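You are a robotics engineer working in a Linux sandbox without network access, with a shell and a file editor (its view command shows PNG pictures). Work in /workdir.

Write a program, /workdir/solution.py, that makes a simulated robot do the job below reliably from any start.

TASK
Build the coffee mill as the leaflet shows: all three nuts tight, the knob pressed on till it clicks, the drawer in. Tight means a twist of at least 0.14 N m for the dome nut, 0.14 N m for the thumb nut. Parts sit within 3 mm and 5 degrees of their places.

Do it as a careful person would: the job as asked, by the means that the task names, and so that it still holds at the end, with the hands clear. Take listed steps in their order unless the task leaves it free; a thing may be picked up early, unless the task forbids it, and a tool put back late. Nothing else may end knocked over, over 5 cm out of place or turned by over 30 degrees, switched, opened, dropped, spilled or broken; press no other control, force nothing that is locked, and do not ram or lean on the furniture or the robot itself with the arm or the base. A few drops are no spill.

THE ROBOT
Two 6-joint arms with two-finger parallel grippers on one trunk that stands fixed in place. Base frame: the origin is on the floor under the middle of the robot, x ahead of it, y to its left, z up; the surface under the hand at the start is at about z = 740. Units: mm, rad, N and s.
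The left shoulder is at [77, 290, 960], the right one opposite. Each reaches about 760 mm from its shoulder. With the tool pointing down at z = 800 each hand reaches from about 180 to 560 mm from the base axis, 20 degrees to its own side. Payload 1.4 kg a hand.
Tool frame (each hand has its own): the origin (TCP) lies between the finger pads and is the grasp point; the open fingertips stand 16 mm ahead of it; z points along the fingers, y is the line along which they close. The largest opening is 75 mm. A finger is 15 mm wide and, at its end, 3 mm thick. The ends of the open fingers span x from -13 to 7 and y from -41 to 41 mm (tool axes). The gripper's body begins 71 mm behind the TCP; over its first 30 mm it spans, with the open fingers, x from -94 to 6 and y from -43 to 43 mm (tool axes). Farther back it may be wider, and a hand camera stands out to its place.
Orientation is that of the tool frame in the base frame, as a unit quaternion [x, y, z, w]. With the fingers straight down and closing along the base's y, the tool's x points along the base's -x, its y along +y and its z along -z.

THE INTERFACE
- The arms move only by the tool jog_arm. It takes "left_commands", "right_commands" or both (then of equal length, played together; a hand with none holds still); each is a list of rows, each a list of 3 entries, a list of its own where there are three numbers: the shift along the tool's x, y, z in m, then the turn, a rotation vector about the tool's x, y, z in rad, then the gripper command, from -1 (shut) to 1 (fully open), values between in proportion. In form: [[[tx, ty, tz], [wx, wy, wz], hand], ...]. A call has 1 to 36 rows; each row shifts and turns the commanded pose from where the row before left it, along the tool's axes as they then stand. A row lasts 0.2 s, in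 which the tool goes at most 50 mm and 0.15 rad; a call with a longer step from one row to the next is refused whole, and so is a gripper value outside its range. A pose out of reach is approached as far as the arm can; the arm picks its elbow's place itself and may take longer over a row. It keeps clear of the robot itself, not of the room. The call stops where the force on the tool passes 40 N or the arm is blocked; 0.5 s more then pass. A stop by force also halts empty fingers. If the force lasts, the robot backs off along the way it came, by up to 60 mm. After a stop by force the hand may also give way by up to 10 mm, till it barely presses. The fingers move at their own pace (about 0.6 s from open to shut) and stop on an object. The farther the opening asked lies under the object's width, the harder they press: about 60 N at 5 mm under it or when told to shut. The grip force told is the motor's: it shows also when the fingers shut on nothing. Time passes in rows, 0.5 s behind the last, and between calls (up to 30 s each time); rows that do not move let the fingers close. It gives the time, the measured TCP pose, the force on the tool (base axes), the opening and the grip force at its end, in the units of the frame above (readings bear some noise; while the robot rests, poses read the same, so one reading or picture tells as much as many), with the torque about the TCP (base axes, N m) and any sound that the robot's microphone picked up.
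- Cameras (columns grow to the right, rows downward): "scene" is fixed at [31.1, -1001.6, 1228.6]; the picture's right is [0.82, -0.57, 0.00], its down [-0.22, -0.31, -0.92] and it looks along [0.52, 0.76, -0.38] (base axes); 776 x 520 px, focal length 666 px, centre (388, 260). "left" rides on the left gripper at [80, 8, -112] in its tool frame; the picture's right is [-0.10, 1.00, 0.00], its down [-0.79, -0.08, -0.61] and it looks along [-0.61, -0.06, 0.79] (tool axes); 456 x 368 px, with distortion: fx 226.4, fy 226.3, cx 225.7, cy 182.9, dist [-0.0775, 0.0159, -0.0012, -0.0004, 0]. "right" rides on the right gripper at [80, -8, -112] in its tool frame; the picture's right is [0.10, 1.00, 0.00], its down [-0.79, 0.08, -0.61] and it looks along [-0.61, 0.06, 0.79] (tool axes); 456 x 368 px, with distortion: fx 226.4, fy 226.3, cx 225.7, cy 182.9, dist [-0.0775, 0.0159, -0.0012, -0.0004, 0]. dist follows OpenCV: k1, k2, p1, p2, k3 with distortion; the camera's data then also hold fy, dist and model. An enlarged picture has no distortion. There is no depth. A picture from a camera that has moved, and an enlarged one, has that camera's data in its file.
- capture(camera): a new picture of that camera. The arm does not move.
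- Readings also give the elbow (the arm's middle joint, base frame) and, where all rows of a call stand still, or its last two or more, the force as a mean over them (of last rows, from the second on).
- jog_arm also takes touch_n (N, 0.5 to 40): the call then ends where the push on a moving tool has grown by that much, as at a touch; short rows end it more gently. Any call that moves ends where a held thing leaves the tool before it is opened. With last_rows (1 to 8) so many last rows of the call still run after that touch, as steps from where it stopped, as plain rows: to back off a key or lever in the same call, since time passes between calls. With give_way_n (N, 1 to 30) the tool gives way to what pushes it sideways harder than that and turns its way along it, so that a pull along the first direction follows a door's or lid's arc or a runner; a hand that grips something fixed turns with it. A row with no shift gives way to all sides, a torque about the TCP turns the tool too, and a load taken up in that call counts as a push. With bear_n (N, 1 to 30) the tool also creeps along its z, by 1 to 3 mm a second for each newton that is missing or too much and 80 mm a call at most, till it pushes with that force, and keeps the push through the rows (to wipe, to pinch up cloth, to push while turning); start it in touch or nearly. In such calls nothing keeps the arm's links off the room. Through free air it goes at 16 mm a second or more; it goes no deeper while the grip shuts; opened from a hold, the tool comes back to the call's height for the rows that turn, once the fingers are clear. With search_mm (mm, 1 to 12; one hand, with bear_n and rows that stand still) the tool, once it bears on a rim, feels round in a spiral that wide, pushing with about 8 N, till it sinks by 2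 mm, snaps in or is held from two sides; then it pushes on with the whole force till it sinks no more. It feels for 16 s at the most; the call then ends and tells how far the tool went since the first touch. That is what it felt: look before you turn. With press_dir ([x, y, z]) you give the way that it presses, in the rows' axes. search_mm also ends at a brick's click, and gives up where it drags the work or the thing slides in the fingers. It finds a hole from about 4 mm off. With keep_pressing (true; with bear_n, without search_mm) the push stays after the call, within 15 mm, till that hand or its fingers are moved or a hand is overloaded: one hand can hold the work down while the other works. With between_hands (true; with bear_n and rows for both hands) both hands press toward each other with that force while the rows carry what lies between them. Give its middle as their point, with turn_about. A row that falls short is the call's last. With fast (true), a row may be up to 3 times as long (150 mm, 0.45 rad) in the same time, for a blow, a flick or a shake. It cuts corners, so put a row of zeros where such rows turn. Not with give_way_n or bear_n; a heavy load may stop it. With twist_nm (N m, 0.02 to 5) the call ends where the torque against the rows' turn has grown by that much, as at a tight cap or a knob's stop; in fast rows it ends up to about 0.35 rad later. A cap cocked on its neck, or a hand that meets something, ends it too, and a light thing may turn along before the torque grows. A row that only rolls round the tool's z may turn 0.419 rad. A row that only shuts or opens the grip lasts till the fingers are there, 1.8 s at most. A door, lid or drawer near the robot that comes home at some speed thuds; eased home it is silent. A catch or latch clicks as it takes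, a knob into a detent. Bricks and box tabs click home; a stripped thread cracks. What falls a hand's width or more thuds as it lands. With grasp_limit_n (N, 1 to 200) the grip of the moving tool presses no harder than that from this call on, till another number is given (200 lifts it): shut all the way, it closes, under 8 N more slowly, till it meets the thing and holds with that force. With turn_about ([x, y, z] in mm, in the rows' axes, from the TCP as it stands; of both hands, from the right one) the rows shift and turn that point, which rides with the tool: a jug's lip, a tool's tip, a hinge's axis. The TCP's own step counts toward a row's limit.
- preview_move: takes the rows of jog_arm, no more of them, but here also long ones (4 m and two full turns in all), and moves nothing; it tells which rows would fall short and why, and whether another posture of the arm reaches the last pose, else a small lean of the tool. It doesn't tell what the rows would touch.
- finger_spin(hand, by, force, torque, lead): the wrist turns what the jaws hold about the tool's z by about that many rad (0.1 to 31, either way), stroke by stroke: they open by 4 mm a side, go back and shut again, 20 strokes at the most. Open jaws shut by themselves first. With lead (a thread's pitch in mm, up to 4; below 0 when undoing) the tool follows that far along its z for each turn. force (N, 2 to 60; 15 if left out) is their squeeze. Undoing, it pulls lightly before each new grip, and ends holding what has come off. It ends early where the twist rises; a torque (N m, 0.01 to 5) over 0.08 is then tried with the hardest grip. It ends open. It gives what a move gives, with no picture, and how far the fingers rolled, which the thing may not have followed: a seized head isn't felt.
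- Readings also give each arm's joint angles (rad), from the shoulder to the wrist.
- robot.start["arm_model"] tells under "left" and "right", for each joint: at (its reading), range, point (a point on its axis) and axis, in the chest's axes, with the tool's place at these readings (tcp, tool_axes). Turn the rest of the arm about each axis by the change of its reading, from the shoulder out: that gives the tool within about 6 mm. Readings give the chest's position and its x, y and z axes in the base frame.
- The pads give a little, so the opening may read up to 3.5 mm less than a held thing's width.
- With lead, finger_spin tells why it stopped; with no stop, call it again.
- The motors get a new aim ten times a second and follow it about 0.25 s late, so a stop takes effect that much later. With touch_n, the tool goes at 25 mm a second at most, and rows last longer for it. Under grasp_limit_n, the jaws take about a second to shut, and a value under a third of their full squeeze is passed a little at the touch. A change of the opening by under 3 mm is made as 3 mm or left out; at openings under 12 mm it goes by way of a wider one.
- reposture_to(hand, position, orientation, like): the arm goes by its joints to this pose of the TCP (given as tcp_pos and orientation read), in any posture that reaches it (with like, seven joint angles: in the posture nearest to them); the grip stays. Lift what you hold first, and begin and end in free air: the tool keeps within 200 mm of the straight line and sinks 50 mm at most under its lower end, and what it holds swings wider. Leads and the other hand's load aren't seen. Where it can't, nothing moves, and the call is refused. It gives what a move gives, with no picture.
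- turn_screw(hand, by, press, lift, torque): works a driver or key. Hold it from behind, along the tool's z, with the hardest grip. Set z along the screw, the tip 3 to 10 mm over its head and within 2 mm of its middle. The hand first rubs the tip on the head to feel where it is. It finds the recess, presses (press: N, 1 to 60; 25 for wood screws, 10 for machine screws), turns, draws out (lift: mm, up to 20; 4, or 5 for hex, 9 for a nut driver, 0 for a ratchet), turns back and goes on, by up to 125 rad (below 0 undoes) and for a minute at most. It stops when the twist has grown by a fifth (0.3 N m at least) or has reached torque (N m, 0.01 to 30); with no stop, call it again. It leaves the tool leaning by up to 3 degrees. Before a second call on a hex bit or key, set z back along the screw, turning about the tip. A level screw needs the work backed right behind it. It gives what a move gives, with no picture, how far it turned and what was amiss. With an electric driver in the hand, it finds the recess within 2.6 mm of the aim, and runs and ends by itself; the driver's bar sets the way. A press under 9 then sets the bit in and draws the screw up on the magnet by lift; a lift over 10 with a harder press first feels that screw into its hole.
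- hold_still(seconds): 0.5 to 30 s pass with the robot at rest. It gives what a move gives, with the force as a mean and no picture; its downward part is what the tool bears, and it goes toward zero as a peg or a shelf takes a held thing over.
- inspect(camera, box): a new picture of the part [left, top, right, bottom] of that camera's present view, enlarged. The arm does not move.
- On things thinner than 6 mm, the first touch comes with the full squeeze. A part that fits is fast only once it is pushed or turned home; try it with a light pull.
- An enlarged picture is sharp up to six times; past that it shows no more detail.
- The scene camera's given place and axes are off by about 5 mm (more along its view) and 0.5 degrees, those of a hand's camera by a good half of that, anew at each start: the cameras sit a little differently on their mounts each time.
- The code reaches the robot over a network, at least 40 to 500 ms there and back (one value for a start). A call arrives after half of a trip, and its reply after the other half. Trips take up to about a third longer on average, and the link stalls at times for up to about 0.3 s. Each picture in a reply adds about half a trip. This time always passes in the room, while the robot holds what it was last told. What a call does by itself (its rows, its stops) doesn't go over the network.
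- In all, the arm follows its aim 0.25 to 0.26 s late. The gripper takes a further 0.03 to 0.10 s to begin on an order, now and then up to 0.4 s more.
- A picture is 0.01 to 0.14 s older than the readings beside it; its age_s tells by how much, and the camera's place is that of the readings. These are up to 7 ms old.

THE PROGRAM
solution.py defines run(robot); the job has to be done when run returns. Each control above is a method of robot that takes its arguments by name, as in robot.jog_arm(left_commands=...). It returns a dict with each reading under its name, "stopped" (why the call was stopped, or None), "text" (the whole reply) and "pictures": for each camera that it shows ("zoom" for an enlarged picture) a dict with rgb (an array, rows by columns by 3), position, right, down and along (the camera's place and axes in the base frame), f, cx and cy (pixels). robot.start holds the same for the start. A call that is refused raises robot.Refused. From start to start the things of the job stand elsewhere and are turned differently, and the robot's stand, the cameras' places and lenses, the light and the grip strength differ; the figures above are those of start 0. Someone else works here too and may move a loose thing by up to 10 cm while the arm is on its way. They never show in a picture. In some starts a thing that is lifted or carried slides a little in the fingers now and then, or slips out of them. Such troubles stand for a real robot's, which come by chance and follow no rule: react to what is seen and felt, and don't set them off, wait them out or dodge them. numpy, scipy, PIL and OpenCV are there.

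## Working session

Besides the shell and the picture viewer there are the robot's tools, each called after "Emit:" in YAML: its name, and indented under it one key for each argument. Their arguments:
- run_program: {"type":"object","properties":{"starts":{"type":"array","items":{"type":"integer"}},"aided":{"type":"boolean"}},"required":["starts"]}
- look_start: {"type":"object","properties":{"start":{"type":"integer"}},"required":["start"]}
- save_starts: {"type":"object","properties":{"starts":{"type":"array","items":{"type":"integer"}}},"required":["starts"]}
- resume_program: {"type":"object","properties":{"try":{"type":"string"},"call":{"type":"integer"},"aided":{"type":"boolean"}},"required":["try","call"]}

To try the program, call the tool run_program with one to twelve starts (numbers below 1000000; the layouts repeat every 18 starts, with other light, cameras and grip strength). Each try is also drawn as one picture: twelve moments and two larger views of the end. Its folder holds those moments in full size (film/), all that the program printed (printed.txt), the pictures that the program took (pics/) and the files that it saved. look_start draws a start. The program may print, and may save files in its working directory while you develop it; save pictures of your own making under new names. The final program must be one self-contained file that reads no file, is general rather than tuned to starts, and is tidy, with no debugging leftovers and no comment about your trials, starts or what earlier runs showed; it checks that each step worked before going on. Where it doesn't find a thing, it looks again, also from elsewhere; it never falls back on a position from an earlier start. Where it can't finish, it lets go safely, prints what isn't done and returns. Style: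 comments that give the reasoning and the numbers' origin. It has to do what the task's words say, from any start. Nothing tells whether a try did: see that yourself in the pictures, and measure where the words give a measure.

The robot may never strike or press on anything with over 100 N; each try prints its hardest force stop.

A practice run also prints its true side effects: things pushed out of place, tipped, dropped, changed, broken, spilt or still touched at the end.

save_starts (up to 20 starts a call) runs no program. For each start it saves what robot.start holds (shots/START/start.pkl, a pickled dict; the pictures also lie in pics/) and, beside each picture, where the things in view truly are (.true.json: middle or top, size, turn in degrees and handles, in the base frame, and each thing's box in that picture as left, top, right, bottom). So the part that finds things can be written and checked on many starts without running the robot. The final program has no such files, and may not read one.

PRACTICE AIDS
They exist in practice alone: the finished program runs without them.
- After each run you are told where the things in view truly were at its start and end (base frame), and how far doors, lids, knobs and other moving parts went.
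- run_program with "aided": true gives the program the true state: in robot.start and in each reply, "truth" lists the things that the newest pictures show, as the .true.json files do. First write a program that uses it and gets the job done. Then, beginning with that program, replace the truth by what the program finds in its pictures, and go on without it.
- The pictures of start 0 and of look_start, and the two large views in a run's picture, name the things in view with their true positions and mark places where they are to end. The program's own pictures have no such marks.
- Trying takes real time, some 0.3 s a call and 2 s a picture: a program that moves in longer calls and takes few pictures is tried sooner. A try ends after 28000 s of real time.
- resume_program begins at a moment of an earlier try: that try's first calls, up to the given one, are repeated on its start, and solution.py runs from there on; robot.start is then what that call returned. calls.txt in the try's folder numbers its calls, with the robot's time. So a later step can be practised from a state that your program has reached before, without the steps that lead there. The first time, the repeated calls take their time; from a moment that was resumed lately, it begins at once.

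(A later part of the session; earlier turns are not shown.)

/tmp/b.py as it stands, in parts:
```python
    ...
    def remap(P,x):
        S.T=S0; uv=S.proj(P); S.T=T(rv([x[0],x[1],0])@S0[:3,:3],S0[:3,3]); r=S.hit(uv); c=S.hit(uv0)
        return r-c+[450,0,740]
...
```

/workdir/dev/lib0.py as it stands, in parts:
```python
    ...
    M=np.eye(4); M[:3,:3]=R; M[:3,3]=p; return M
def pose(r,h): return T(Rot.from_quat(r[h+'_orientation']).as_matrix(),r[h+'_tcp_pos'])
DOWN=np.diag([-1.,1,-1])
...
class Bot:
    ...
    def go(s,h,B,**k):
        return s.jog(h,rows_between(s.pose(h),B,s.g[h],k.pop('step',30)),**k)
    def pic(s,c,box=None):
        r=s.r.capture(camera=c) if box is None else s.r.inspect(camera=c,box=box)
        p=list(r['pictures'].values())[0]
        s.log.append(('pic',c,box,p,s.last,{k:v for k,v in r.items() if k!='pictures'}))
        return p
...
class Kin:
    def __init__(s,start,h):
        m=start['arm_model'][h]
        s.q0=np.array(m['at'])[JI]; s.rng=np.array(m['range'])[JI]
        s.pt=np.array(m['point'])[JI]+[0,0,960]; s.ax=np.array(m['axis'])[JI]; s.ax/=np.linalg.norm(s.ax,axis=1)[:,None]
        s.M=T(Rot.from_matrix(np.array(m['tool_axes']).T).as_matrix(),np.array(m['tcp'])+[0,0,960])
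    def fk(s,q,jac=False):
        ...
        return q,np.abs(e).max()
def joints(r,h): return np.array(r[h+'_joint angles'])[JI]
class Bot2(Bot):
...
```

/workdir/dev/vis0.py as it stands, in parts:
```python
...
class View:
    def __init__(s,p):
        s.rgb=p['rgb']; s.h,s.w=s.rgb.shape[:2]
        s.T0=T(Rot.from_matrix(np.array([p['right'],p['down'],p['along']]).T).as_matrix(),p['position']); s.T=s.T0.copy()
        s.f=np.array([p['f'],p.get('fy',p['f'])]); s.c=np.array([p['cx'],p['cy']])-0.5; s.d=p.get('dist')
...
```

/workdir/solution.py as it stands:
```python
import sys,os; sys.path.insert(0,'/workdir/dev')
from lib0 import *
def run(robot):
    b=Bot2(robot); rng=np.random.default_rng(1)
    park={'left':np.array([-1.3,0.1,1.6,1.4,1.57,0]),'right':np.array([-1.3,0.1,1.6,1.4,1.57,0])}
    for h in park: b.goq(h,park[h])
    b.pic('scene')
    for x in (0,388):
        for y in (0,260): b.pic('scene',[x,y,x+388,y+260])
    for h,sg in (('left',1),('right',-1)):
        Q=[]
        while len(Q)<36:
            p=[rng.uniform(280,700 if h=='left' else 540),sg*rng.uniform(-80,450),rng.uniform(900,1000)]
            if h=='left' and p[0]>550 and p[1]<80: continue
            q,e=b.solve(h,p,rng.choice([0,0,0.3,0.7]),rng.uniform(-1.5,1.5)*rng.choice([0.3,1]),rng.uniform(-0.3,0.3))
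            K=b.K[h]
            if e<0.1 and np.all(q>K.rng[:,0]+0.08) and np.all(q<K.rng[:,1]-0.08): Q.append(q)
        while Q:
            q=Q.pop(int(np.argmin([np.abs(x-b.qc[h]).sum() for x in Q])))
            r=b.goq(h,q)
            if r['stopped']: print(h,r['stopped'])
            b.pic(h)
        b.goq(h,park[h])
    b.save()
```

```bash
mkdir -p /workdir/src; cd /workdir; cat > src/10_geometry.py <<'E'
import cv2
import numpy as np
from scipy.linalg import block_diag
from scipy.optimize import linear_sum_assignment
from scipy.spatial.transform import Rotation

TABLE = 740.0                       # height of the table top, from the task
EX, EY, EZ = np.eye(3)


class Trouble(Exception):
    """A step did not work out."""


# ---------------------------------------------------------------------------------------------
# Geometry. Poses are 4 x 4 matrices in mm; a small change of pose is (shift, rotation vector).
# ---------------------------------------------------------------------------------------------

def rot(vector):
    return cv2.Rodrigues(np.asarray(vector, float))[0]


def rotvec(R):
    sine = np.array([R[2, 1] - R[1, 2], R[0, 2] - R[2, 0], R[1, 0] - R[0, 1]]) / 2
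    size, cosine = norm(sine), (np.trace(R) - 1) / 2
    if cosine < -0.9:               # the sine says little about the axis near half a turn
        return Rotation.from_matrix(R).as_rotvec()
    return sine * (np.arctan2(size, cosine) / size) if size > 1e-9 else sine


def norm(v):
    return np.linalg.norm(v, axis=-1)


def unit(v):
    return v / np.maximum(norm(v), 1e-9)[..., None]


def wrap(angle, period=2 * np.pi):
    return (angle + period / 2) % period - period / 2


def pose(place=(0, 0, 0), R=np.eye(3)):
    T = np.eye(4)
    T[:3, :3], T[:3, 3] = R, place
    return T


def upright(x, y, z=TABLE, yaw=0.0):
    return pose((x, y, z), rot(EZ * yaw))


def inv(T):
    return pose(-T[:3, 3] @ T[:3, :3], T[:3, :3].T)


def apply(T, points):
    return np.asarray(points, float) @ T[:3, :3].T + T[:3, 3]


def shifted(T, shift):
    return pose(T[:3, 3] + shift, T[:3, :3])


def nudged(T, change):
    """T after a shift and a turn about its own origin, both in the outer axes."""
    return pose(T[:3, 3] + change[:3], rot(change[3:]) @ T[:3, :3])


def change_between(A, B):
    return np.r_[B[:3, 3] - A[:3, 3], rotvec(B[:3, :3] @ A[:3, :3].T)]


def yaw_of(T):
    return np.arctan2(T[1, 0], T[0, 0])


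def tilt_of(T):
    return np.arccos(np.clip(T[2, 2], -1, 1))


def heading(angle):
    return np.array([np.cos(angle), np.sin(angle), 0.0])


def hand_axes(yaw, lean=0.0):
    """Fingers down, leaning out towards the heading yaw, with the camera behind them."""
    return rot(EZ * yaw) @ rot(-EY * lean) @ np.diag([-1.0, 1.0, -1.0])


def lever(axes, pivots, point):
    """Change of a pose at the point (6 x n) for a unit turn about each of the axes."""
    return np.vstack([np.cross(axes, point - pivots).T, np.transpose(axes)])


def slopes(function, steps):
    """Value and Jacobian of a function of a small change, by finite differences."""
    value = function(np.zeros(len(steps)))
    return value, np.stack([(function(d) - value) / d.sum() for d in np.diag(steps)], -1)


POSE_STEPS = np.array([1e-2] * 3 + [1e-4] * 3)
E
cat > src/20_camera.py <<'E'


# ---------------------------------------------------------------------------------------------
# Pictures, and the table's grain as the frame of reference
# ---------------------------------------------------------------------------------------------

class View:
    """A picture and the pose T of the camera that took it."""

    def __init__(self, picture):
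        self.rgb = np.ascontiguousarray(picture["rgb"], np.uint8)
        self.size = np.array(self.rgb.shape[1::-1])
        axes = np.array([picture["right"], picture["down"], picture["along"]]).T
        self.given = pose(picture["position"], Rotation.from_matrix(axes).as_matrix())
        self.T = self.given
        self.f = np.array([picture["f"], picture.get("fy", picture["f"])])
        self.centre = np.array([picture["cx"], picture["cy"]]) - 0.5    # pixel centres at 0, 1, ...
        self.dist = picture.get("dist")
        self.blind = np.zeros(self.rgb.shape[:2], bool)                 # covered by the hand
        self.cache = {}

    @property
    def eye(self):
        return self.T[:3, 3]

    def project(self, points, T=None):
        T = self.T if T is None else T
        local = (points - T[:3, 3]) @ T[:3, :3]
        flat = np.clip(local[..., :2] / np.maximum(local[..., 2:], 1e-3), -1.7, 1.7)
        if self.dist is not None:
            k1, k2, p1, p2, k3 = self.dist
            x, y = flat[..., 0], flat[..., 1]
            r2 = x * x + y * y
            gain = 1 + r2 * (k1 + r2 * (k2 + r2 * k3)) + 2 * (p1 * y + p2 * x)
            flat = np.stack([x * gain + p2 * r2, y * gain + p1 * r2], -1)
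        return flat * self.f + self.centre

    def rays(self, pixels, T=None):
        flat = (np.asarray(pixels, float) - self.centre) / self.f
        if self.dist is not None:
            flat = cv2.undistortPoints(flat.reshape(-1, 1, 2), np.eye(3),
                                       np.array(self.dist, float)).reshape(flat.shape)
        T = self.T if T is None else T
        return np.concatenate([flat, np.ones_like(flat[..., :1])], -1) @ T[:3, :3].T

    def on_level(self, pixels, z=TABLE, T=None):
        T = self.T if T is None else T
        rays = self.rays(pixels, T)
        return T[:3, 3] + rays * (z - T[2, 3]) / np.minimum(rays[..., 2:], -1e-3)

    def shows(self, pixels, margin=2):
        inside = np.all((pixels >= margin) & (pixels <= self.size - 1 - margin), -1)
        index = np.clip(pixels, 0, self.size - 1).astype(int)
        return inside & ~self.blind[index[..., 1], index[..., 0]]

    def scale_at(self, point):
        """Pixels per mm."""
        return self.f[0] / max((point - self.eye) @ self.T[:3, 2], 1.0)

    def blurred(self, sigma):
        sigma = round(sigma, 1)
        if sigma not in self.cache:
            self.cache[sigma] = cv2.GaussianBlur(self.rgb.astype(np.float32), (0, 0), sigma)
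        return self.cache[sigma]


def sample(image, pixels):
    """Bilinear lookup at an array of pixels (..., 2)."""
    flat = np.asarray(pixels, np.float32).reshape(-1, 2)
    count = len(flat)
    flat = np.resize(flat, (count // 1024 + 1, 1024, 2))      # remap wants a map under 32768 wide
    values = cv2.remap(image, flat, None, cv2.INTER_LINEAR, borderMode=cv2.BORDER_REPLICATE)
    return values.reshape(-1, *image.shape[2:])[:count].reshape(*np.shape(pixels)[:-1],
                                                                *image.shape[2:])


class TableMap:
    """The speckled table top seen from above.

    The arm's readings are off by degrees, but a hand picture laid onto this map gives its camera's
    true pose to a fraction of a millimetre, since some hundred patches of grain match."""

    CELL = 1.5                      # mm; the speckles are 5 to 10 mm across
    CORNER = np.array([120.0, -750.0])
    SHAPE = (600, 1000)             # a little more than both arms can reach
    PATCH = 14                      # half a patch, in cells

    def __init__(self):
        index = np.stack(np.meshgrid(*map(np.arange, self.SHAPE), indexing="ij"), -1)
        self.points = np.dstack([self.CORNER + index * self.CELL,
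                                 np.full(self.SHAPE, TABLE)]).astype(np.float32)
        self.grain = np.zeros(self.SHAPE, np.float32)
        self.known = np.zeros(self.SHAPE, bool)

    def cells(self, points):
        index = np.rint((np.asarray(points)[..., :2] - self.CORNER) / self.CELL).astype(int)
        index = np.clip(index, 0, np.array(self.SHAPE) - 1)
        return index[..., 0], index[..., 1]

    def lay(self, view, reach=np.inf):
        """The picture as it falls on the table's plane, and where it does."""
        coarse = self.points[::5, ::5]
        pixels = view.project(coarse.astype(float)).astype(np.float32)
        rows, columns = self.SHAPE
        pixels = cv2.warpAffine(pixels, np.array([[5.0, 0, 0], [0, 5.0, 0]]), (columns, rows),
                                borderValue=(-1e4, -1e4))
        seen = cv2.remap((~view.blind).astype(np.uint8), pixels, None, cv2.INTER_NEAREST) > 0
        seen &= norm(self.points - view.eye.astype(np.float32)) < reach
        return cv2.remap(view.blurred(0.6), pixels, None, cv2.INTER_LINEAR), seen

    @staticmethod
    def grain_of(image, seen):
        """Speckles of the grey, not too dark areas, brought to an even contrast."""
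        red, green, blue = cv2.split(cv2.GaussianBlur(image, (0, 0), 1.5))
        high = np.maximum(np.maximum(red, green), blue)
        low = np.minimum(np.minimum(red, green), blue)
        grey = seen & (high - low < 0.25 * high) & (high > 45)
        grey = cv2.erode(grey.astype(np.float32), np.ones((5, 5), np.uint8))

        def mean(values, sigma):
            return (cv2.GaussianBlur(values * grey, (0, 0), sigma)
                    / (cv2.GaussianBlur(grey, (0, 0), sigma) + 1e-4))

        light = np.log(cv2.cvtColor(image, cv2.COLOR_RGB2GRAY) + 5)
        detail = mean(light, 1.0) - mean(light, 4.0)
        detail /= np.sqrt(mean(detail ** 2, 8.0)) + 0.004
        return np.clip(detail, -2, 2) * grey, grey > 0

    def draw(self, views):
        image, seen = np.zeros((*self.SHAPE, 3), np.float32), np.zeros(self.SHAPE, bool)
        for view in views:
            part, there = self.lay(view)
            image[there] = part[there]
            seen |= there
        self.grain, self.known = self.grain_of(image, seen)
        return image

    def match(self, view, search):
        """Points of the table and the pixels that show them, from patches found within search mm."""
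        grain, grey = self.grain_of(*self.lay(view, 650))
        half, search = self.PATCH, int(search / self.CELL) + 1
        span = half + search
        filled = cv2.blur(grey.astype(np.float32), (2 * half, 2 * half))
        spots, shifts = [], []
        for i, j in np.argwhere(filled[span:-span:half, span:-span:half] > 0.8) * half + span:
            scores = cv2.matchTemplate(self.grain[i - span:i + span, j - span:j + span],
                                       grain[i - half:i + half, j - half:j + half],
                                       cv2.TM_CCOEFF_NORMED)
            _, best, _, (b, a) = cv2.minMaxLoc(scores)
            if best > 0.5 and 0 < a < 2 * search and 0 < b < 2 * search:
                low, high = scores[[a - 1, a], [b, b - 1]], scores[[a + 1, a], [b, b + 1]]
                fine = (low - high) / (2 * (low + high - 2 * best) - 1e-9)  # a parabola's peak
                spots.append(self.points[i, j] - [self.CELL / 2, self.CELL / 2, 0])
                shifts.append([*(np.array([a, b]) + fine - search) * self.CELL, 0])
        spots = np.reshape(spots, (-1, 3))
        return spots + np.reshape(shifts, (-1, 3)), view.project(spots)

    def locate(self, view, doubt):
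        """Move the camera, now off by up to doubt mm on the table, to its true pose.

        Gives the pose's covariance, or None (and leaves the pose) if too little table matches."""
        guess = view.T
        prior = np.diag(1 / np.square([doubt / 2] * 3 + [doubt / 400] * 3))
        search = doubt
        for _ in range(5):
            points, pixels = self.match(view, search)
            if len(points) < 12:
                break
            before = view.project(points)
            for tolerance in (search / 2, search / 4, 1.0, 0.5, 0.3, 0.3):
                miss, J = slopes(lambda d: view.project(points, nudged(view.T, d)) - pixels,
                                 POSE_STEPS)
                # Overlapping patches share their noise: count each as good to 0.3 px only.
                weight = 1 / (1 + (norm(miss) / tolerance) ** 2) / 0.3 ** 2
                H = np.einsum("n,nai,naj->ij", weight, J, J) + prior
                pull = (np.einsum("n,nai,na->i", weight, J, miss)
                        + prior @ change_between(guess, view.T))
                view.T = nudged(view.T, -np.linalg.solve(H, pull))
            good = norm(miss) < 0.7
            if good.sum() >= 15 and np.median(norm(view.project(points) - before)) < 1.5:
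                view.matches = points[good], pixels[good]
                return np.linalg.inv(H)
            search = max(search / 3, 5)
        view.T = guess
        return None
E
cat > src/30_arm.py <<'E'


# ---------------------------------------------------------------------------------------------
# The arms
# ---------------------------------------------------------------------------------------------

class Chain:
    """An arm's kinematics as the robot tells them: a turning base, three joints that bend in one
    plane, a wrist that swings sideways, and the roll."""

    JOINTS = [0, 1, 3, 4, 5, 6]     # the third of the seven listed joints is locked

    def __init__(self, start, side):
        model = start["arm_model"][side]
        chest = np.array(start["chest position"])
        self.zero = np.array(model["at"])[self.JOINTS]
        self.low, self.high = np.array(model["range"])[self.JOINTS].T
        self.pivots = np.array(model["point"])[self.JOINTS] + chest
        self.axes = unit(np.array(model["axis"])[self.JOINTS])
        self.tool = pose(model["tcp"] + chest,
                         Rotation.from_matrix(np.transpose(model["tool_axes"])).as_matrix())
        self.base = self.pivots[0]
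        self.sense = np.sign(self.axes[0, 2])       # which way the base joint counts
        along = np.linalg.lstsq(np.c_[self.axes[5], -self.axes[4]],
                                self.pivots[4] - self.pivots[5], rcond=None)[0][0]
        self.wrist = apply(inv(self.tool), self.pivots[5] + along * self.axes[5])  # last two meet
        self.shoulder = np.array([norm((self.pivots[1] - self.base)[:2]), self.pivots[1, 2]])
        self.lengths = norm(np.diff([*self.pivots[1:4], apply(self.tool, self.wrist)], axis=0))
        self.origin = np.zeros(6)
        self.origin = self.zero - self.solve(self.tool)

    def frames(self, q):
        """The tool's pose, and each joint's axis and pivot, and the turn of the link before it."""
        R, t = np.eye(3), np.zeros(3)
        axes, pivots, turns = [], [], []
        for axis, pivot, angle in zip(self.axes, self.pivots, q - self.zero):
            axes.append(R @ axis)
            pivots.append(R @ pivot + t)
            turns.append(R)
            R = R @ rot(axis * angle)
            t = pivots[-1] - R @ pivot
        return pose(t, R) @ self.tool, np.array(axes), np.array(pivots), turns

    def forward(self, q):
        return self.frames(q)[0]

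    def jacobian(self, q):
        T, axes, pivots, _ = self.frames(q)
        return lever(axes, pivots, T[:3, 3])

    def solve(self, T):
        """Joint angles, elbow up, for a pose or an array of poses; NaN where out of reach."""
        wrist = T[..., :3, :3] @ self.wrist + T[..., :3, 3]
        flat = wrist[..., :2] - self.base[:2]
        yaw = np.arctan2(flat[..., 1], flat[..., 0])
        out = np.stack([np.cos(yaw), np.sin(yaw), 0 * yaw], -1)
        left = np.cross(EZ, out)
        x, z = T[..., :3, 0], T[..., :3, 2]
        lean = np.arctan2(np.sum(z * out, -1), -z[..., 2])
        swing = np.arcsin(np.clip(np.sum(z * left, -1), -1, 1))
        back = -out * np.cos(lean)[..., None] - EZ * np.sin(lean)[..., None]
        roll = np.arctan2(np.sum(np.cross(back, x) * z, -1), np.sum(back * x, -1))
        upper, fore, last = self.lengths
        r = norm(flat) - self.shoulder[0] - last * np.sin(lean)
        h = wrist[..., 2] - self.shoulder[1] + last * np.cos(lean)
        span = np.hypot(r, h)
        with np.errstate(invalid="ignore"):
            bend = np.arccos((span ** 2 - upper ** 2 - fore ** 2) / (2 * upper * fore))
        stoop = np.arctan2(r, h) - np.arctan2(fore * np.sin(bend), upper + fore * np.cos(bend))
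        return self.origin + np.stack([self.sense * yaw, stoop, bend, np.pi - lean - stoop - bend,
                                       -self.sense * swing, self.sense * roll], -1)

    def margin(self, q):
        """How far the joints are from their stops; a stretched elbow counts as a stop."""
        room = np.minimum(q - self.low, self.high - q)
        room[..., 2] -= 0.15
        return np.nan_to_num(room.min(-1), nan=-1.0)


class Drift:
    """Learns how the hand's true pose differs from its readings: a Gaussian process over crooked
    links, joint offsets, sag and backlash, with a smooth rest."""

    REST = np.diag(np.square([0.6] * 3 + [0.002] * 3))      # what the physical terms leave over
    NOISE = np.diag(np.square([0.25] * 3 + [0.0008] * 3))
    MASSES = (0.8, 1.0, 0.6, 0.4, 0.9)                      # kg at joints 2 to 6, roughly

    def __init__(self, chain):
        self.chain = chain
        self.samples = []
        self.weights = None

    def features(self, q, slack):
        """Change of the tool's pose for one standard deviation of each unknown."""
        T, axes, pivots, turns = self.chain.frames(q)
        tcp = T[:3, 3]
        J = lever(axes, pivots, tcp)
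        loads = np.array(self.MASSES)[:, None] * [0, 0, -9.81e-3]
        torques = [axes[j] @ np.cross(pivots[1:] - pivots[j], loads)[j:].sum(0) for j in range(6)]
        columns = [J * [0.01, 0.01, 0.015, 0.03, 0.03, 0.04], J * torques * 0.004,
                   J * slack * 0.0015]
        for R, pivot, turn in zip(turns + [T[:3, :3]], [*pivots, tcp], [0.015] + [0.005] * 6):
            columns += [lever(R.T, pivot, tcp) * turn, np.vstack([R, 0 * R]) * 1.5]
        return np.hstack(columns)

    def nearness(self, a, b):
        return np.exp(-np.sum((a[:, None] - b[None]) ** 2, -1) / (2 * 0.35 ** 2))

    def covariance(self, qs, features):
        stacked = np.vstack(features)
        return (stacked @ stacked.T + np.kron(self.nearness(qs, qs), self.REST)
                + np.kron(np.eye(len(qs)), self.NOISE))

    def learn(self, q, slack, error, covariance):
        self.samples.append((q, self.features(q, slack), error, covariance))
        if len(self.samples) > 60:          # keep the wide-ranging first ones and the latest
            del self.samples[15]
        qs, features, errors, covariances = zip(*self.samples)
        self.qs = np.array(qs)
        gains = np.linalg.solve(self.covariance(self.qs, features) + block_diag(*covariances),
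                                np.concatenate(errors))
        self.weights = np.vstack(features).T @ gains
        self.rests = gains.reshape(-1, 6) @ self.REST

    def error(self, q, slack):
        if self.weights is None:
            return np.zeros(6)
        return (self.features(q, slack) @ self.weights
                + self.nearness(q[None], self.qs)[0] @ self.rests)


class Arm:
    """One arm, moved to true poses in spite of its soft joints.

    Each joint sticks until its command is a friction band ahead of it. So commands are led by that
    band in the direction each joint has to go. The robot takes only relative rows, so the command
    it holds is tracked here, and corrected, like the band, by how far the joints really went."""

    BAND = np.array([0.005, 0.021, 0.018, 0.014, 0.013, 0.015])     # rad, typical lag of each joint
    SCATTER = np.array([0.002, 0.004, 0.004, 0.003, 0.002, 0.002])  # rad, from stick and slip
    OPEN = 75.0

    def __init__(self, robot, side):
        self.robot, self.side = robot, side
        self.chain = Chain(robot.start, side)
        self.drift = Drift(self.chain)
        self.slack = np.zeros(6)        # the side each joint's backlash is on, -1 to 1
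        self.opening = self.OPEN        # as commanded, in mm
        self.read(robot.start)
        self.command = self.q.copy()
        self.band = self.BAND.copy()
        self.doubt = np.array([np.diag([b, b / 4]) ** 2 for b in self.BAND])    # of command, band
        camera = View(robot.start["pictures"][side]).given
        self.mount = inv(self.told) @ camera

    def read(self, reply):
        def value(name):
            return reply[f"{self.side}_{name}"]

        self.reply = reply
        self.told = pose(value("tcp_pos"), Rotation.from_quat(value("orientation")).as_matrix())
        q = np.array(value("joint angles"))[Chain.JOINTS]
        # The pose is told more finely than the angles are.
        miss = change_between(self.chain.forward(q), self.told)
        self.q = q + np.linalg.solve(self.chain.jacobian(q), miss)
        self.width = value("grip_width")
        self.force = np.array(value("wrist_force"))

    @property
    def T(self):
        """The tool's true pose."""
        return nudged(self.told, self.drift.error(self.q, self.slack))

    def true_pose(self, q):
        return nudged(self.chain.forward(q), self.drift.error(q, self.slack))

    def angles(self, T, margin=0.02):
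        """The joint readings at which the tool truly stands at T."""
        q = self.chain.solve(T)
        if np.isnan(q).any():
            q = self.chain.solve(shifted(T, 15 * unit(self.chain.pivots[1] - T[:3, 3])))
        for _ in range(3):
            if np.isnan(q).any():
                break
            q = q + np.linalg.solve(self.chain.jacobian(q), change_between(self.true_pose(q), T))
        if self.chain.margin(q) < margin:
            raise Trouble(f"a pose is out of the {self.side} arm's reach")
        return q

    def lost_track(self):
        """After a stop or a call that steers by itself the command is only known to be nearby."""
        self.command = self.q.copy()
        self.doubt[:, 0, 0] = (1.5 * self.BAND) ** 2
        self.doubt[:, 0, 1] = self.doubt[:, 1, 0] = 0

    def rows(self, commands):
        """Rows through the joint commands, split where a step would be over the limits."""
        rows, at, q = [], self.chain.forward(self.command), self.command
        grip = float(np.clip(2 * self.opening / self.OPEN - 1, -1, 1))
        for goal in commands:
            whole = inv(at) @ self.chain.forward(goal)
            count = int(max(norm(whole[:3, 3]) / 45, norm(rotvec(whole[:3, :3])) / 0.135)) + 1
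            for part in np.linspace(q, goal, count + 1)[1:]:
                to = self.chain.forward(part)
                step = inv(at) @ to
                rows.append([(step[:3, 3] / 1000).tolist(), rotvec(step[:3, :3]).tolist(), grip])
                at = to
            q = goal
        return rows

    def play(self, commands, free=True, **options):
        """Command the joints through a list of angles; gives why the robot stopped, or None.

        With free, the arm touches nothing, so its lag tells of the command and the band."""
        commands = np.clip(commands, self.chain.low + 0.002, self.chain.high - 0.002)
        rows, start = self.rows(commands), self.q
        for first in range(0, len(rows), 36):
            self.read(self.robot.jog_arm(**{f"{self.side}_commands": rows[first:first + 36]},
                                         **options))
            if self.reply["stopped"]:
                break
        expected, way = start, np.zeros(6)
        for command in commands:
            step = np.clip(expected, command - self.band, command + self.band) - expected
            expected, way = expected + step, np.where(step != 0, np.sign(step), way)
        moved = self.q - start
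        far = np.abs(commands - start).max(0) > self.band + 0.01
        self.slack = np.where(far, way, np.clip(self.slack + moved / 0.0015, -1, 1))
        if self.reply["stopped"] or "out of reach" in self.reply["text"]:
            self.lost_track()
            return self.reply["stopped"] or "out of reach"
        travel = np.abs(commands[-1] - self.command)
        self.command = commands[-1].copy()
        self.doubt[:, 0, 0] += (0.01 * travel + 0.003 * travel.max()) ** 2 + 0.001 ** 2
        if free:
            self.learn_lag(commands, expected, way, moved)
        return None

    def learn_lag(self, commands, expected, way, moved):
        """A Kalman filter for each joint on its command and its band."""
        for j in range(6):
            sign = way[j] or (np.sign(moved[j]) if abs(moved[j]) > 0.002 else 0)
            if not sign:
                continue
            if not way[j]:          # it slipped although its command seemed inside the band
                expected[j] = sign * ((sign * commands[:, j]).max() - self.band[j])
            h, P = np.array([1.0, -sign]), self.doubt[j]
            gain = P @ h / (h @ P @ h + self.SCATTER[j] ** 2)
            correction = gain * (self.q[j] - expected[j])
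            self.command[j] += correction[0]
            self.band[j] = np.clip(self.band[j] + correction[1], *self.BAND[j] * np.array([0.5, 1.6]))
            self.doubt[j] = P - np.outer(gain, h @ P) + np.diag([0, (self.BAND[j] / 50) ** 2])

    def led(self, path):
        """The commands that drag the joints along a path."""
        path = np.array(path)
        ahead = path[np.minimum(np.arange(len(path)) + 1, len(path) - 1)]
        behind = np.vstack([self.q, self.q, path])[:len(path)]
        return path + self.band * np.clip((ahead - behind) / 0.002, -1, 1)

    def follow(self, path, **options):
        """Go along a path of joint angles, one a row, then ease the joints so they don't creep."""
        commands = self.led(path)
        rest = path[-1] + 0.3 * (commands[-1] - path[-1])
        return self.play([*commands, commands[-1], rest], **options)

    def line_to(self, T, speed):
        """Joint angles along a straight line to T, at a speed in mm/s."""
        start = self.T
        change = change_between(start, T)
        count = int(max(norm(change[:3]), 200 * norm(change[3:])) / (0.2 * speed)) + 1
        return [self.angles(nudged(start, change * (i + 1) / count), 0.0) for i in range(count)]

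    def sweep_to(self, stations, pace=1.0):
        """Joint angles through the stations, gently started and ended."""
        stations = np.array([self.q, *stations])
        fine = np.vstack([self.q] + [np.linspace(a, b, 9)[1:]
                                     for a, b in zip(stations, stations[1:])])
        poses = [self.chain.forward(q) for q in fine]
        changes = np.array([change_between(a, b) for a, b in zip(poses, poses[1:])])
        # In rows, at a little under the 50 mm and 0.15 rad that a row may take.
        cost = np.r_[0, np.cumsum(np.maximum(norm(changes[:, :3]) / 42,
                                             norm(changes[:, 3:]) / 0.125) + 1e-6)] / pace
        count = int(cost[-1]) + 3
        speeds = np.minimum(np.minimum(np.arange(count), np.arange(count)[::-1]) * 0.4 + 0.3, 1)
        at = np.cumsum(speeds) / speeds.sum() * cost[-1]
        return np.transpose([np.interp(at, cost, column) for column in fine.T])

    def settle(self, T, within=0.5, point=(0, 0, 0), tries=6):
        """Bring the tool to T, until the given point of it is within so many mm sideways."""
        for _ in range(tries):
            now = self.T
            miss = apply(T, point) - apply(now, point)
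            if (norm(miss[:2]) < within and abs(miss[2]) < 1 + within
                    and norm(change_between(now, T)[3:]) < 0.01 + 0.004 * within):
                return True
            goal = self.angles(T)
            self.follow([goal])
        return False
E
cat > src/40_eyes.py <<'E'


# ---------------------------------------------------------------------------------------------
# Looking
# ---------------------------------------------------------------------------------------------

class Eyes:
    """Takes pictures and puts them into the table's frame."""

    def __init__(self, robot):
        self.robot = robot
        self.map = TableMap()
        self.scene = View(robot.start["pictures"]["scene"])

    def enlarged(self, camera, wide, points, margin=0.0, most=6.0):
        """An enlarged picture round the points, from a camera that hasn't moved since wide."""
        pixels = wide.project(np.reshape(points, (-1, 3)))
        middle = (pixels.min(0) + pixels.max(0)) / 2
        size = np.ptp(pixels, axis=0) + 2 * margin * wide.scale_at(np.mean(points, 0))
        half = wide.size * np.clip((size / wide.size).max(), 1 / most, 1) / 2
        middle = np.clip(middle, half, wide.size - half)
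        box = [int(round(v)) for v in (*(middle - half), *(middle + half))]
        view = View(self.robot.inspect(camera=camera, box=box)["pictures"]["zoom"])
        view.T = wide.T @ inv(wide.given) @ view.given
        if wide.blind.any():
            grid = np.stack(np.meshgrid(*(np.arange(0, n + 3, 4) for n in view.size)), -1)
            covered = sample(wide.blind.astype(np.float32),
                             wide.project(view.eye + 100 * view.rays(grid)))
            view.blind = cv2.warpAffine(covered, np.array([[4.0, 0, 0], [0, 4.0, 0]]),
                                        tuple(map(int, view.size))) > 0.5
        return view

    def scene_tiles(self):
        """Enlarged pictures of all of the table that the scene camera sees."""
        area = self.map.points[60:500:10, 60:-60:10].reshape(-1, 3).astype(float)
        pixels = self.scene.project(area)
        inside = self.scene.shows(pixels, 0)
        area, pixels = area[inside], pixels[inside]
        cell = np.floor(3 * (pixels - pixels.min(0)) / (np.ptp(pixels, axis=0) + 1)) @ [1, 3]
        return [self.enlarged("scene", self.scene, area[cell == k], 25, 3.5)
                for k in range(9) if np.sum(cell == k) > 20]

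    def capture(self, arm):
        view = View(self.robot.capture(camera=arm.side)["pictures"][arm.side])
        # The joints creep a little after a move; the picture's data tell where they are now.
        arm.crept_to(view.given)
        view.T = arm.T @ arm.mount
        view.blind = hand_mask(view, arm)
        return view

    def look(self, arm):
        """A picture from the hand, which also refreshes the knowledge of the hand's true pose."""
        view = self.capture(arm)
        for doubt in (8, 45)[len(arm.drift.samples) < 4:]:
            covariance = self.map.locate(view, doubt)
            if covariance is not None:
                self.teach(arm, view, arm.told, arm.q, arm.slack, covariance)
                break
        return view

    @staticmethod
    def teach(arm, view, told, q, slack, covariance):
        tool = view.T @ inv(arm.mount)
        carry = np.hstack([np.eye(6)[:, :3], lever(np.eye(3), view.eye, tool[:3, 3])])
        arm.drift.learn(q, slack, change_between(told, tool), carry @ covariance @ carry.T)

    def square_up(self, shots, tiles):
        """Correct the scene camera's pose, and so the map, by located pictures from the hands.

        A tilt of that camera warps the map in a way no hand picture agrees with; shift, turn and
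        scale of the map follow from the arms' readings. shots: (arm, view, told, q, slack)."""
        scene, start = self.scene, self.scene.T
        spots = [scene.project(view.matches[0]) for _, view, *_ in shots]
        shots_of = {arm: [i for i, shot in enumerate(shots) if shot[0] is arm] for arm, *_ in shots}
        order = [i for indices in shots_of.values() for i in indices]
        prior = block_diag(np.diag(1 / np.square([6.0] * 3 + [0.009] * 3)), *(
            np.linalg.inv(arm.drift.covariance(
                np.array([shots[i][3] for i in indices]),
                [arm.drift.features(*shots[i][3:]) for i in indices]))
            for arm, indices in shots_of.items()))
        errors = np.array([change_between(start, scene.T)] + [
            change_between(shots[i][2], shots[i][1].T @ inv(shots[i][0].mount)) for i in order])
        for _ in range(5):
            H, pull = prior.copy(), prior @ errors.ravel()
            for k, i in enumerate(order, 1):
                arm, view, told = shots[i][:3]
                miss, J = slopes(lambda d: view.project(
                    scene.on_level(spots[i], T=nudged(start, errors[0] + d[:6])),
                    nudged(told, errors[k] + d[6:]) @ arm.mount) - view.matches[1],
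                    np.tile(POSE_STEPS, 2))
                weight = 1 / (1 + (norm(miss) / 0.5) ** 2) / 0.3 ** 2
                index = np.r_[0:6, 6 * k:6 * k + 6]
                H[np.ix_(index, index)] += np.einsum("n,nai,naj->ij", weight, J, J)
                pull[index] += np.einsum("n,nai,na->i", weight, J, miss)
            errors -= np.linalg.solve(H, pull).reshape(-1, 6)
        scene.T = nudged(start, errors[0])
        for tile in tiles:
            tile.T = scene.T @ inv(scene.given) @ tile.given
        for k, i in enumerate(order, 1):
            arm, view, told = shots[i][:3]
            view.T = nudged(told, errors[k]) @ arm.mount
E
python3 - <<'E'
import re
s=open('/workdir/src/30_arm.py').read()
s=s.replace('''        camera = View(robot.start["pictures"][side]).given
        self.mount = inv(self.told) @ camera
''','''        self.given_mount = inv(self.told) @ View(robot.start["pictures"][side]).given
        self.mount = self.given_mount   # the camera's true pose on the hand
''')
s=s.replace('''        self.told = pose(value("tcp_pos"), Rotation.from_quat(value("orientation")).as_matrix())
        q = np.array(value("joint angles"))[Chain.JOINTS]
        # The pose is told more finely than the angles are.
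        miss = change_between(self.chain.forward(q), self.told)
        self.q = q + np.linalg.solve(self.chain.jacobian(q), miss)
        self.width = value("grip_width")
        self.force = np.array(value("wrist_force"))
''','''        self.q = np.array(value("joint angles"))[Chain.JOINTS]
        self.stand_at(pose(value("tcp_pos"), Rotation.from_quat(value("orientation")).as_matrix()))
        self.width = value("grip_width")
        self.force = np.array(value("wrist_force"))

    def stand_at(self, told):
        """Take the angles from a pose reading, which is told more finely than they are."""
        self.told = told
        self.q = self.q + np.linalg.solve(self.chain.jacobian(self.q),
                                          change_between(self.chain.forward(self.q), told))
''')
open('/workdir/src/30_arm.py','w').write(s)
s=open('/workdir/src/40_eyes.py').read()
s=s.replace("arm.crept_to(view.given)","arm.stand_at(view.given @ inv(arm.given_mount))")
open('/workdir/src/40_eyes.py','w').write(s)
E
cat > dev/build.py <<'E'
"""build.py [dev files...]: concatenate src into solution.py (+ dev additions) and dev/mill.py"""
import glob,sys
core=''.join(open(f).read() for f in sorted(glob.glob('/workdir/src/*.py')))
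open('/workdir/dev/mill.py','w').write(core)
open('/workdir/solution.py','w').write(core+''.join('\n\n'+open(f).read() for f in sys.argv[1:]))
E
python3 dev/build.py; cat > /tmp/a.py <<'E'
import sys; sys.path.insert(0,'/workdir/dev')
from mill import *
import pickle
np.set_printoptions(precision=3,suppress=True,linewidth=200)
for s in (0,3,16):
  st=pickle.load(open(f'shots/{s}/start.pkl','rb'))
  for h in ('left','right'):
    c=Chain(st,h); rng=np.random.default_rng(0); E=[]
    for i in range(200):
        q=rng.uniform([-1,0,0.3,0,0.6,-2],[1,1.2,2,1.5,2.5,2]); E.append(c.solve(c.forward(q))-q)
    class R: start=st
    a=Arm(R,h)
    print(h,c.origin,c.wrist,c.lengths,np.nanmedian(np.abs(E),0), a.mount[:3,3],rotvec(a.mount[:3,:3]))
E
python3 /tmp/a.py
```

```text
left [ 0.    -0.     0.241 -0.24   1.571 -0.   ] [ -44.072    0.01  -166.309] [263.965 252.222  73.983] [0. 0. 0. 0. 0. 0.] [  79.795    6.687 -111.315] [-0.497 -0.548  1.6  ]
right [-0.    -0.     0.241 -0.24   1.571 -0.   ] [ -43.969    0.032 -166.272] [264.002 252.183  74.02 ] [0. 0. 0. 0. 0. 0.] [  80.812   -7.031 -111.757] [-0.534 -0.483  1.415]
left [-0.     0.     0.24  -0.24   1.571  0.   ] [ -44.028    0.018 -166.238] [263.955 252.221  73.985] [0. 0. 0. 0. 0. 0.] [  81.284    7.759 -111.372] [-0.496 -0.549  1.602]
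right [-0.    -0.     0.24  -0.24   1.571 -0.   ] [ -43.973    0.031 -166.272] [264.024 252.223  74.071] [0. 0. 0. 0. 0. 0.] [  79.288   -7.035 -111.546] [-0.533 -0.483  1.415]
left [ 0.     0.     0.24  -0.24   1.571  0.   ] [ -44.039    0.037 -166.291] [263.972 252.306  73.943] [0. 0. 0. 0. 0. 0.] [  79.889    8.653 -111.275] [-0.5   -0.549  1.599]
right [ 0.     0.     0.24  -0.24   1.571 -0.   ] [ -43.998   -0.095 -166.275] [264.008 252.263  74.04 ] [0. 0. 0. 0. 0. 0.] [  79.221   -8.811 -111.416] [-0.537 -0.486  1.412]
```

```bash
cd /workdir; cat > dev/rec.py <<'E'
# ---- development only ----
import pickle, time as _time, sys as _sys
np.set_printoptions(precision=2, suppress=True, linewidth=200)
_OUT = None
def dbg(*a):
    global _OUT
    if _OUT is None: _OUT = open('out.txt', 'w')
    print(*a, file=_OUT, flush=True)
_KEYS = ('time', 'chest', 'tcp_pos', 'orientation', 'wrist_', 'grip_width', 'grasp_force', 'joint angles', 'elbow', 'mean force', 'joints allow')
def extra(r):
    return ' | '.join(l for l in r['text'].split('\n') if not any(k in l[:28] for k in _KEYS))
class Recorder:
    def __init__(s, robot):
        s.robot = robot; s.start = robot.start; s.Refused = robot.Refused; s.n = 0; s.log = []; s.t = 0
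    def __getattr__(s, name):
        f = getattr(s.robot, name)
        def call(**k):
            s.n += 1
            r = f(**k)
            s.t = r.get('time', s.t)
            s.log.append((s.n, name, k, {a: b for a, b in r.items() if a != 'pictures'}))
            return r
        return call
def strip(v):
    import copy
    v = copy.copy(v); v.cache = {}
    return dict(v.__dict__)
E
cat > dev/e1.py <<'E'
def hand_mask(view, arm): return view.blind
PARK = np.array([-1.3, 0.1, 1.6, 1.4, 1.57, 0])
def run(robot):
    robot = Recorder(robot); truth = robot.start['truth']
    arms = {s: Arm(robot, s) for s in ('left', 'right')}; eyes = Eyes(robot); saved = []
    try:
        for a in arms.values(): a.follow(a.sweep_to([PARK]))
        tiles = eyes.scene_tiles(); eyes.map.draw(tiles); shots = []
        for a, sg in ((arms['left'], 1), (arms['right'], -1)):
            for yaw, r, z, lean, roll in ((0.7, 330, 950, 0, -0.3), (0.45, 460, 900, 0.1, -0.6), (0, 480, 900, 0.1, 0.5), (-0.45, 480, 910, 0.1, 0), (-0.6, 330, 960, 0, 0.3), (0, 300, 950, -0.1, 0)):
                T = pose(a.chain.base * [1, 1, 0] + r * heading(sg * yaw) + z * EZ, hand_axes(sg * (yaw + roll), 0)); T[:3, :3] = rot(np.cross(heading(sg * yaw), EZ) * lean) @ T[:3, :3]
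                a.follow(a.sweep_to([a.angles(T)]))
                t0 = _time.process_time(); v = eyes.capture(a); pred = v.T; cov = eyes.map.locate(v, 45)
                dbg(a.side, cov is not None and len(v.matches[0]), change_between(pred, v.T) * [1, 1, 1, 57, 57, 57], _time.process_time() - t0, (inv(pose(a.reply[a.side + '_tcp_pos'], Rotation.from_quat(a.reply[a.side + '_orientation']).as_matrix())) @ v.given)[:3, 3])
                if cov is not None:
                    shots.append((a, v, a.told, a.q, a.slack)); eyes.teach(a, v, a.told, a.q, a.slack, cov); v.cov = cov
            a.follow(a.sweep_to([PARK]))
        eyes.square_up(shots, tiles); dbg('scene', change_between(eyes.scene.given, eyes.scene.T) * [1, 1, 1, 57, 57, 57]); eyes.map.draw(tiles)
        for a in arms.values(): a.drift.samples = []
        for a, v, *rest in shots:
            eyes.teach(a, v, *rest, v.cov); saved.append(('survey_' + a.side, strip(v)))
        for t in tiles: saved.append(('tile', strip(t)))
        box = [t for t in truth if t['name'] == 'mill box'][0]
        def shot(a, T, name, pts, margin, settle=False):
            try: q = a.angles(T, 0.05)
            except Trouble: return dbg('no', name)
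            hi = lambda q: q - np.array([0, 0.3, 0, 0, 0, 0]) * (a.chain.forward(q)[2, 3] < 890)
            a.follow(a.sweep_to([hi(a.q), hi(q), q] if abs(q - a.q).max() > 0.3 else [q]))
            if settle:
                for i in range(4):
                    dbg('   settle', change_between(T, a.T) * [1, 1, 1, 57, 57, 57], (a.q - q) * 1000, a.band * 1000)
                    a.follow([a.angles(T)])
            pred = a.T; v = eyes.look(a)
            dbg(name, len(getattr(v, 'matches', [[]])[0]), change_between(pred, v.T @ inv(a.mount)) * [1, 1, 1, 57, 57, 57])
            z = eyes.enlarged(a.side, v, pts, margin); saved.append((name + '_wide', strip(v))); saved.append((name, strip(z)))
        for sg, a in ((1, arms['left']), (-1, arms['right'])):
            for t in sorted(truth, key=lambda t: np.arctan2(t['centre'][1] - sg * 300, t['centre'][0] - 60) * -sg):
                c = np.array(t['centre']); 
                if (c[1] > 0) != (sg > 0): continue
                yaw = np.arctan2(c[1] - sg * 300, c[0] - 60); big = max(t['size']); name = t['name'].split()[-1] if 'nut' not in t['name'] else t['name'].split()[0]
                near = norm((c - box['centre'])[:2]) < 230
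                for k, (roll, lean) in enumerate(((-1.2, 0), (0, 0.0), (1.2, 0), (0, 0.55))):
                    z = max(t['foot_top_z'][1] + 55, 890 if near and lean else 0) + (big > 100) * 35
                    R = hand_axes(yaw + roll, lean); cam = R @ a.mount[:3, 3]
                    # put the part 15 degrees above the picture's middle
                    ray = R @ a.mount[:3, :3] @ unit(np.array([0, -0.3 - 0.3 * (lean > 0), 1])); eye = c - ray * (z + cam[2] - c[2]) / -ray[2]
                    shot(a, pose(eye - cam, R), f'{name}{k}', [c], big * 0.6, settle=k == 1)
            a.follow(a.sweep_to([a.q - [0, 0.3, 0, 0, 0, 0], PARK]))
    finally:
        pickle.dump((saved, robot.log, truth), open('log.pkl', 'wb'))
E
python3 dev/build.py dev/rec.py dev/e1.py; python3 -c "import ast;ast.parse(open('solution.py').read())"
```

```text
(no output)
```

Emit:
run_program:
  starts: [16,4]
  aided: true

```text
start 16: the program crashed; ended at 21 s after 17 calls; force stops 0; side effects: none; picture: runs/006_start16/film.png
truly, at the start (base frame, mm): mill box middle [577.0, 100.0, 792.0], turned 33.0 degrees; burr spindle middle [483.0, 558.0, 749.0], turned 94.0 degrees; ring burr middle [457.0, 369.0, 756.0], turned 1.0 degrees; mill hopper middle [676.0, 346.0, 771.0], turned -88.0 degrees; hopper lid middle [330.0, 482.0, 748.0], turned 140.0 degrees; spacer sleeve middle [273.0, 278.0, 746.0], turned 26.0 degrees; grind setting ring middle [334.0, 155.0, 744.0], turned 67.0 degrees; mill crank middle [353.0, 345.0, 752.0], turned 75.0 degrees; grounds drawer middle [446.0, -158.0, 760.0], turned 29.0 degrees; thumb nut middle [416.0, 167.0, 746.0], turned 137.0 degrees; thumb nut middle [366.0, 47.0, 746.0], turned 96.0 degrees; dome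 nut middle [480.0, 262.0, 749.0], turned -174.0 degrees; crank knob middle [300.0, -110.0, 753.0], turned 169.0 degrees
truly, at the end (base frame, mm): mill box middle [577.0, 100.0, 792.0], turned 33.0 degrees; burr spindle middle [483.0, 558.0, 749.0], turned 94.0 degrees; ring burr middle [457.0, 369.0, 756.0], turned 1.0 degrees; mill hopper middle [676.0, 346.0, 771.0], turned -88.0 degrees; hopper lid middle [330.0, 482.0, 748.0], turned 140.0 degrees; spacer sleeve middle [273.0, 278.0, 746.0], turned 26.0 degrees; grind setting ring middle [334.0, 155.0, 744.0], turned 67.0 degrees; mill crank middle [353.0, 345.0, 752.0], turned 75.0 degrees; grounds drawer middle [446.0, -158.0, 760.0], turned 29.0 degrees; thumb nut middle [416.0, 167.0, 746.0], turned 137.0 degrees; thumb nut middle [366.0, 47.0, 746.0], turned 96.0 degrees; dome nut middle [480.0, 262.0, 749.0], turned -174.0 degrees; crank knob middle [300.0, -110.0, 753.0], turned 169.0 degrees
Traceback (most recent call last):
  File "solution.py", line 733, in run
    a.follow(a.sweep_to([a.angles(T)]))
                         ~~~~~~~~^^^
  File "solution.py", line 477, in angles
    raise Trouble(f"a pose is out of the {self.side} arm's reach")
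<run_path>.Trouble: a pose is out of the left arm's reach

start 4: the program crashed; ended at 52 s after 29 calls; force stops 0; side effects: none; picture: runs/006_start4/film.png
truly, at the start (base frame, mm): mill box middle [602.0, 110.0, 792.0], turned 65.0 degrees; burr spindle middle [244.0, 343.0, 749.0], turned 170.0 degrees; ring burr middle [350.0, -82.0, 756.0], turned 112.0 degrees; mill hopper middle [619.0, 350.0, 771.0], turned 17.0 degrees; hopper lid middle [402.0, 364.0, 748.0], turned -83.0 degrees; spacer sleeve middle [290.0, 194.0, 746.0], turned 2.0 degrees; grind setting ring middle [361.0, 269.0, 744.0], turned -31.0 degrees; mill crank middle [313.0, -201.0, 752.0], turned -25.0 degrees; grounds drawer middle [516.0, -74.0, 760.0], turned -81.0 degrees; thumb nut middle [451.0, 44.0, 746.0], turned 125.0 degrees; thumb nut middle [265.0, 77.0, 746.0], turned 8.0 degrees; dome nut middle [404.0, -6.0, 749.0], turned 144.0 degrees; crank knob middle [319.0, -4.0, 753.0], turned 34.0 degrees
truly, at the end (base frame, mm): mill box middle [602.0, 110.0, 792.0], turned 65.0 degrees; burr spindle middle [244.0, 343.0, 749.0], turned 170.0 degrees; ring burr middle [350.0, -82.0, 756.0], turned 112.0 degrees; mill hopper middle [619.0, 350.0, 771.0], turned 17.0 degrees; hopper lid middle [402.0, 364.0, 748.0], turned -83.0 degrees; spacer sleeve middle [290.0, 194.0, 746.0], turned 2.0 degrees; grind setting ring middle [361.0, 269.0, 744.0], turned -31.0 degrees; mill crank middle [313.0, -201.0, 752.0], turned -25.0 degrees; grounds drawer middle [516.0, -74.0, 760.0], turned -81.0 degrees; thumb nut middle [451.0, 44.0, 746.0], turned 125.0 degrees; thumb nut middle [265.0, 77.0, 746.0], turned 8.0 degrees; dome nut middle [404.0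, -6.0, 749.0], turned 144.0 degrees; crank knob middle [319.0, -4.0, 753.0], turned 34.0 degrees; leaflet middle [758.0, -302.0, 873.0], turned -99.0 degrees
Traceback (most recent call last):
  File "solution.py", line 733, in run
    a.follow(a.sweep_to([a.angles(T)]))
                         ~~~~~~~~^^^
  File "solution.py", line 477, in angles
    raise Trouble(f"a pose is out of the {self.side} arm's reach")
<run_path>.Trouble: a pose is out of the right arm's reach
```

```bash
cd /workdir; cat runs/006_start4/out.txt; python3 - <<'E'
s=open('dev/e1.py').read()
a=s.index("            for yaw, r, z"); b=s.index("                t0 = ")
s=s[:a]+'''            for q in SURVEY:
                a.follow(a.sweep_to([np.array(q)]))
'''+s[b:]
s=s.replace("def run(","SURVEY = [(-0.7, 0.4, 1.45, 1.29, 1.57, 0.3), (-0.45, 0.8, 1.0, 1.2, 1.45, 0.6), (0, 0.85, 0.9, 1.25, 1.7, -0.5), (0.45, 0.8, 0.95, 1.25, 1.57, 0), (0.6, 0.35, 1.5, 1.3, 1.4, -0.3), (0, 0.15, 1.65, 1.45, 1.7, 0)]\ndef run(")
open('dev/e1.py','w').write(s)
import sys,pickle; sys.path.insert(0,'dev')
from mill import *
c=Chain(pickle.load(open('shots/0/start.pkl','rb')),'left')
for q in [(-0.7, 0.4, 1.45, 1.29, 1.57, 0.3), (-0.45, 0.8, 1.0, 1.2, 1.45, 0.6), (0, 0.85, 0.9, 1.25, 1.7, -0.5), (0.45, 0.8, 0.95, 1.25, 1.57, 0), (0.6, 0.35, 1.5, 1.3, 1.4, -0.3), (0, 0.15, 1.65, 1.45, 1.7, 0),(-1.3, 0.1, 1.6, 1.4, 1.57, 0)]: print(c.forward(np.array(q))[:3,3].round())
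E
python3 dev/build.py dev/rec.py dev/e1.py
```

```text
left 49 [-12.96  33.39   3.41  -1.95   0.19  -0.54] 0.377502086 [  80.97    7.47 -111.67]
left 89 [ -8.4  -11.99  -6.49  -0.32  -1.61  -0.82] 0.46019795900000027 [  80.6     7.01 -111.55]
left 105 [ -9.45 -13.57   3.32   0.56   0.43   0.76] 0.5256032249999998 [  81.24    7.09 -111.39]
left 87 [-12.44  -6.01 -19.68   0.74   0.96   1.3 ] 0.43408076000000007 [  80.16    7.42 -111.14]
left 141 [ -8.67  -2.5  -12.01  -0.72  -1.3    0.47] 0.19288321200000036 [  79.97    7.06 -111.37]
left 27 [-1.03 -3.56  6.87  0.41  0.41 -0.5 ] 0.553247061 [  80.23    6.96 -111.37]
right 310 [-0.89 11.52  7.58  2.58  2.6   0.43] 0.5468472680000005 [  80.34   -7.4  -112.09]
right 220 [ 0.74 -5.48 -2.05  0.24  0.24  0.31] 0.49413187100000044 [  80.07   -7.17 -111.94]
right 145 [-5.14 -1.19 -0.21 -0.49 -1.28  0.15] 0.4735704899999993 [  80.51   -7.07 -111.83]
[323. 504. 953.]
[493. 459. 908.]
[525. 342. 910.]
[466. 103. 915.]
[314. 107. 958.]
[302. 321. 991.]
[ 130.  553. 1009.]
```

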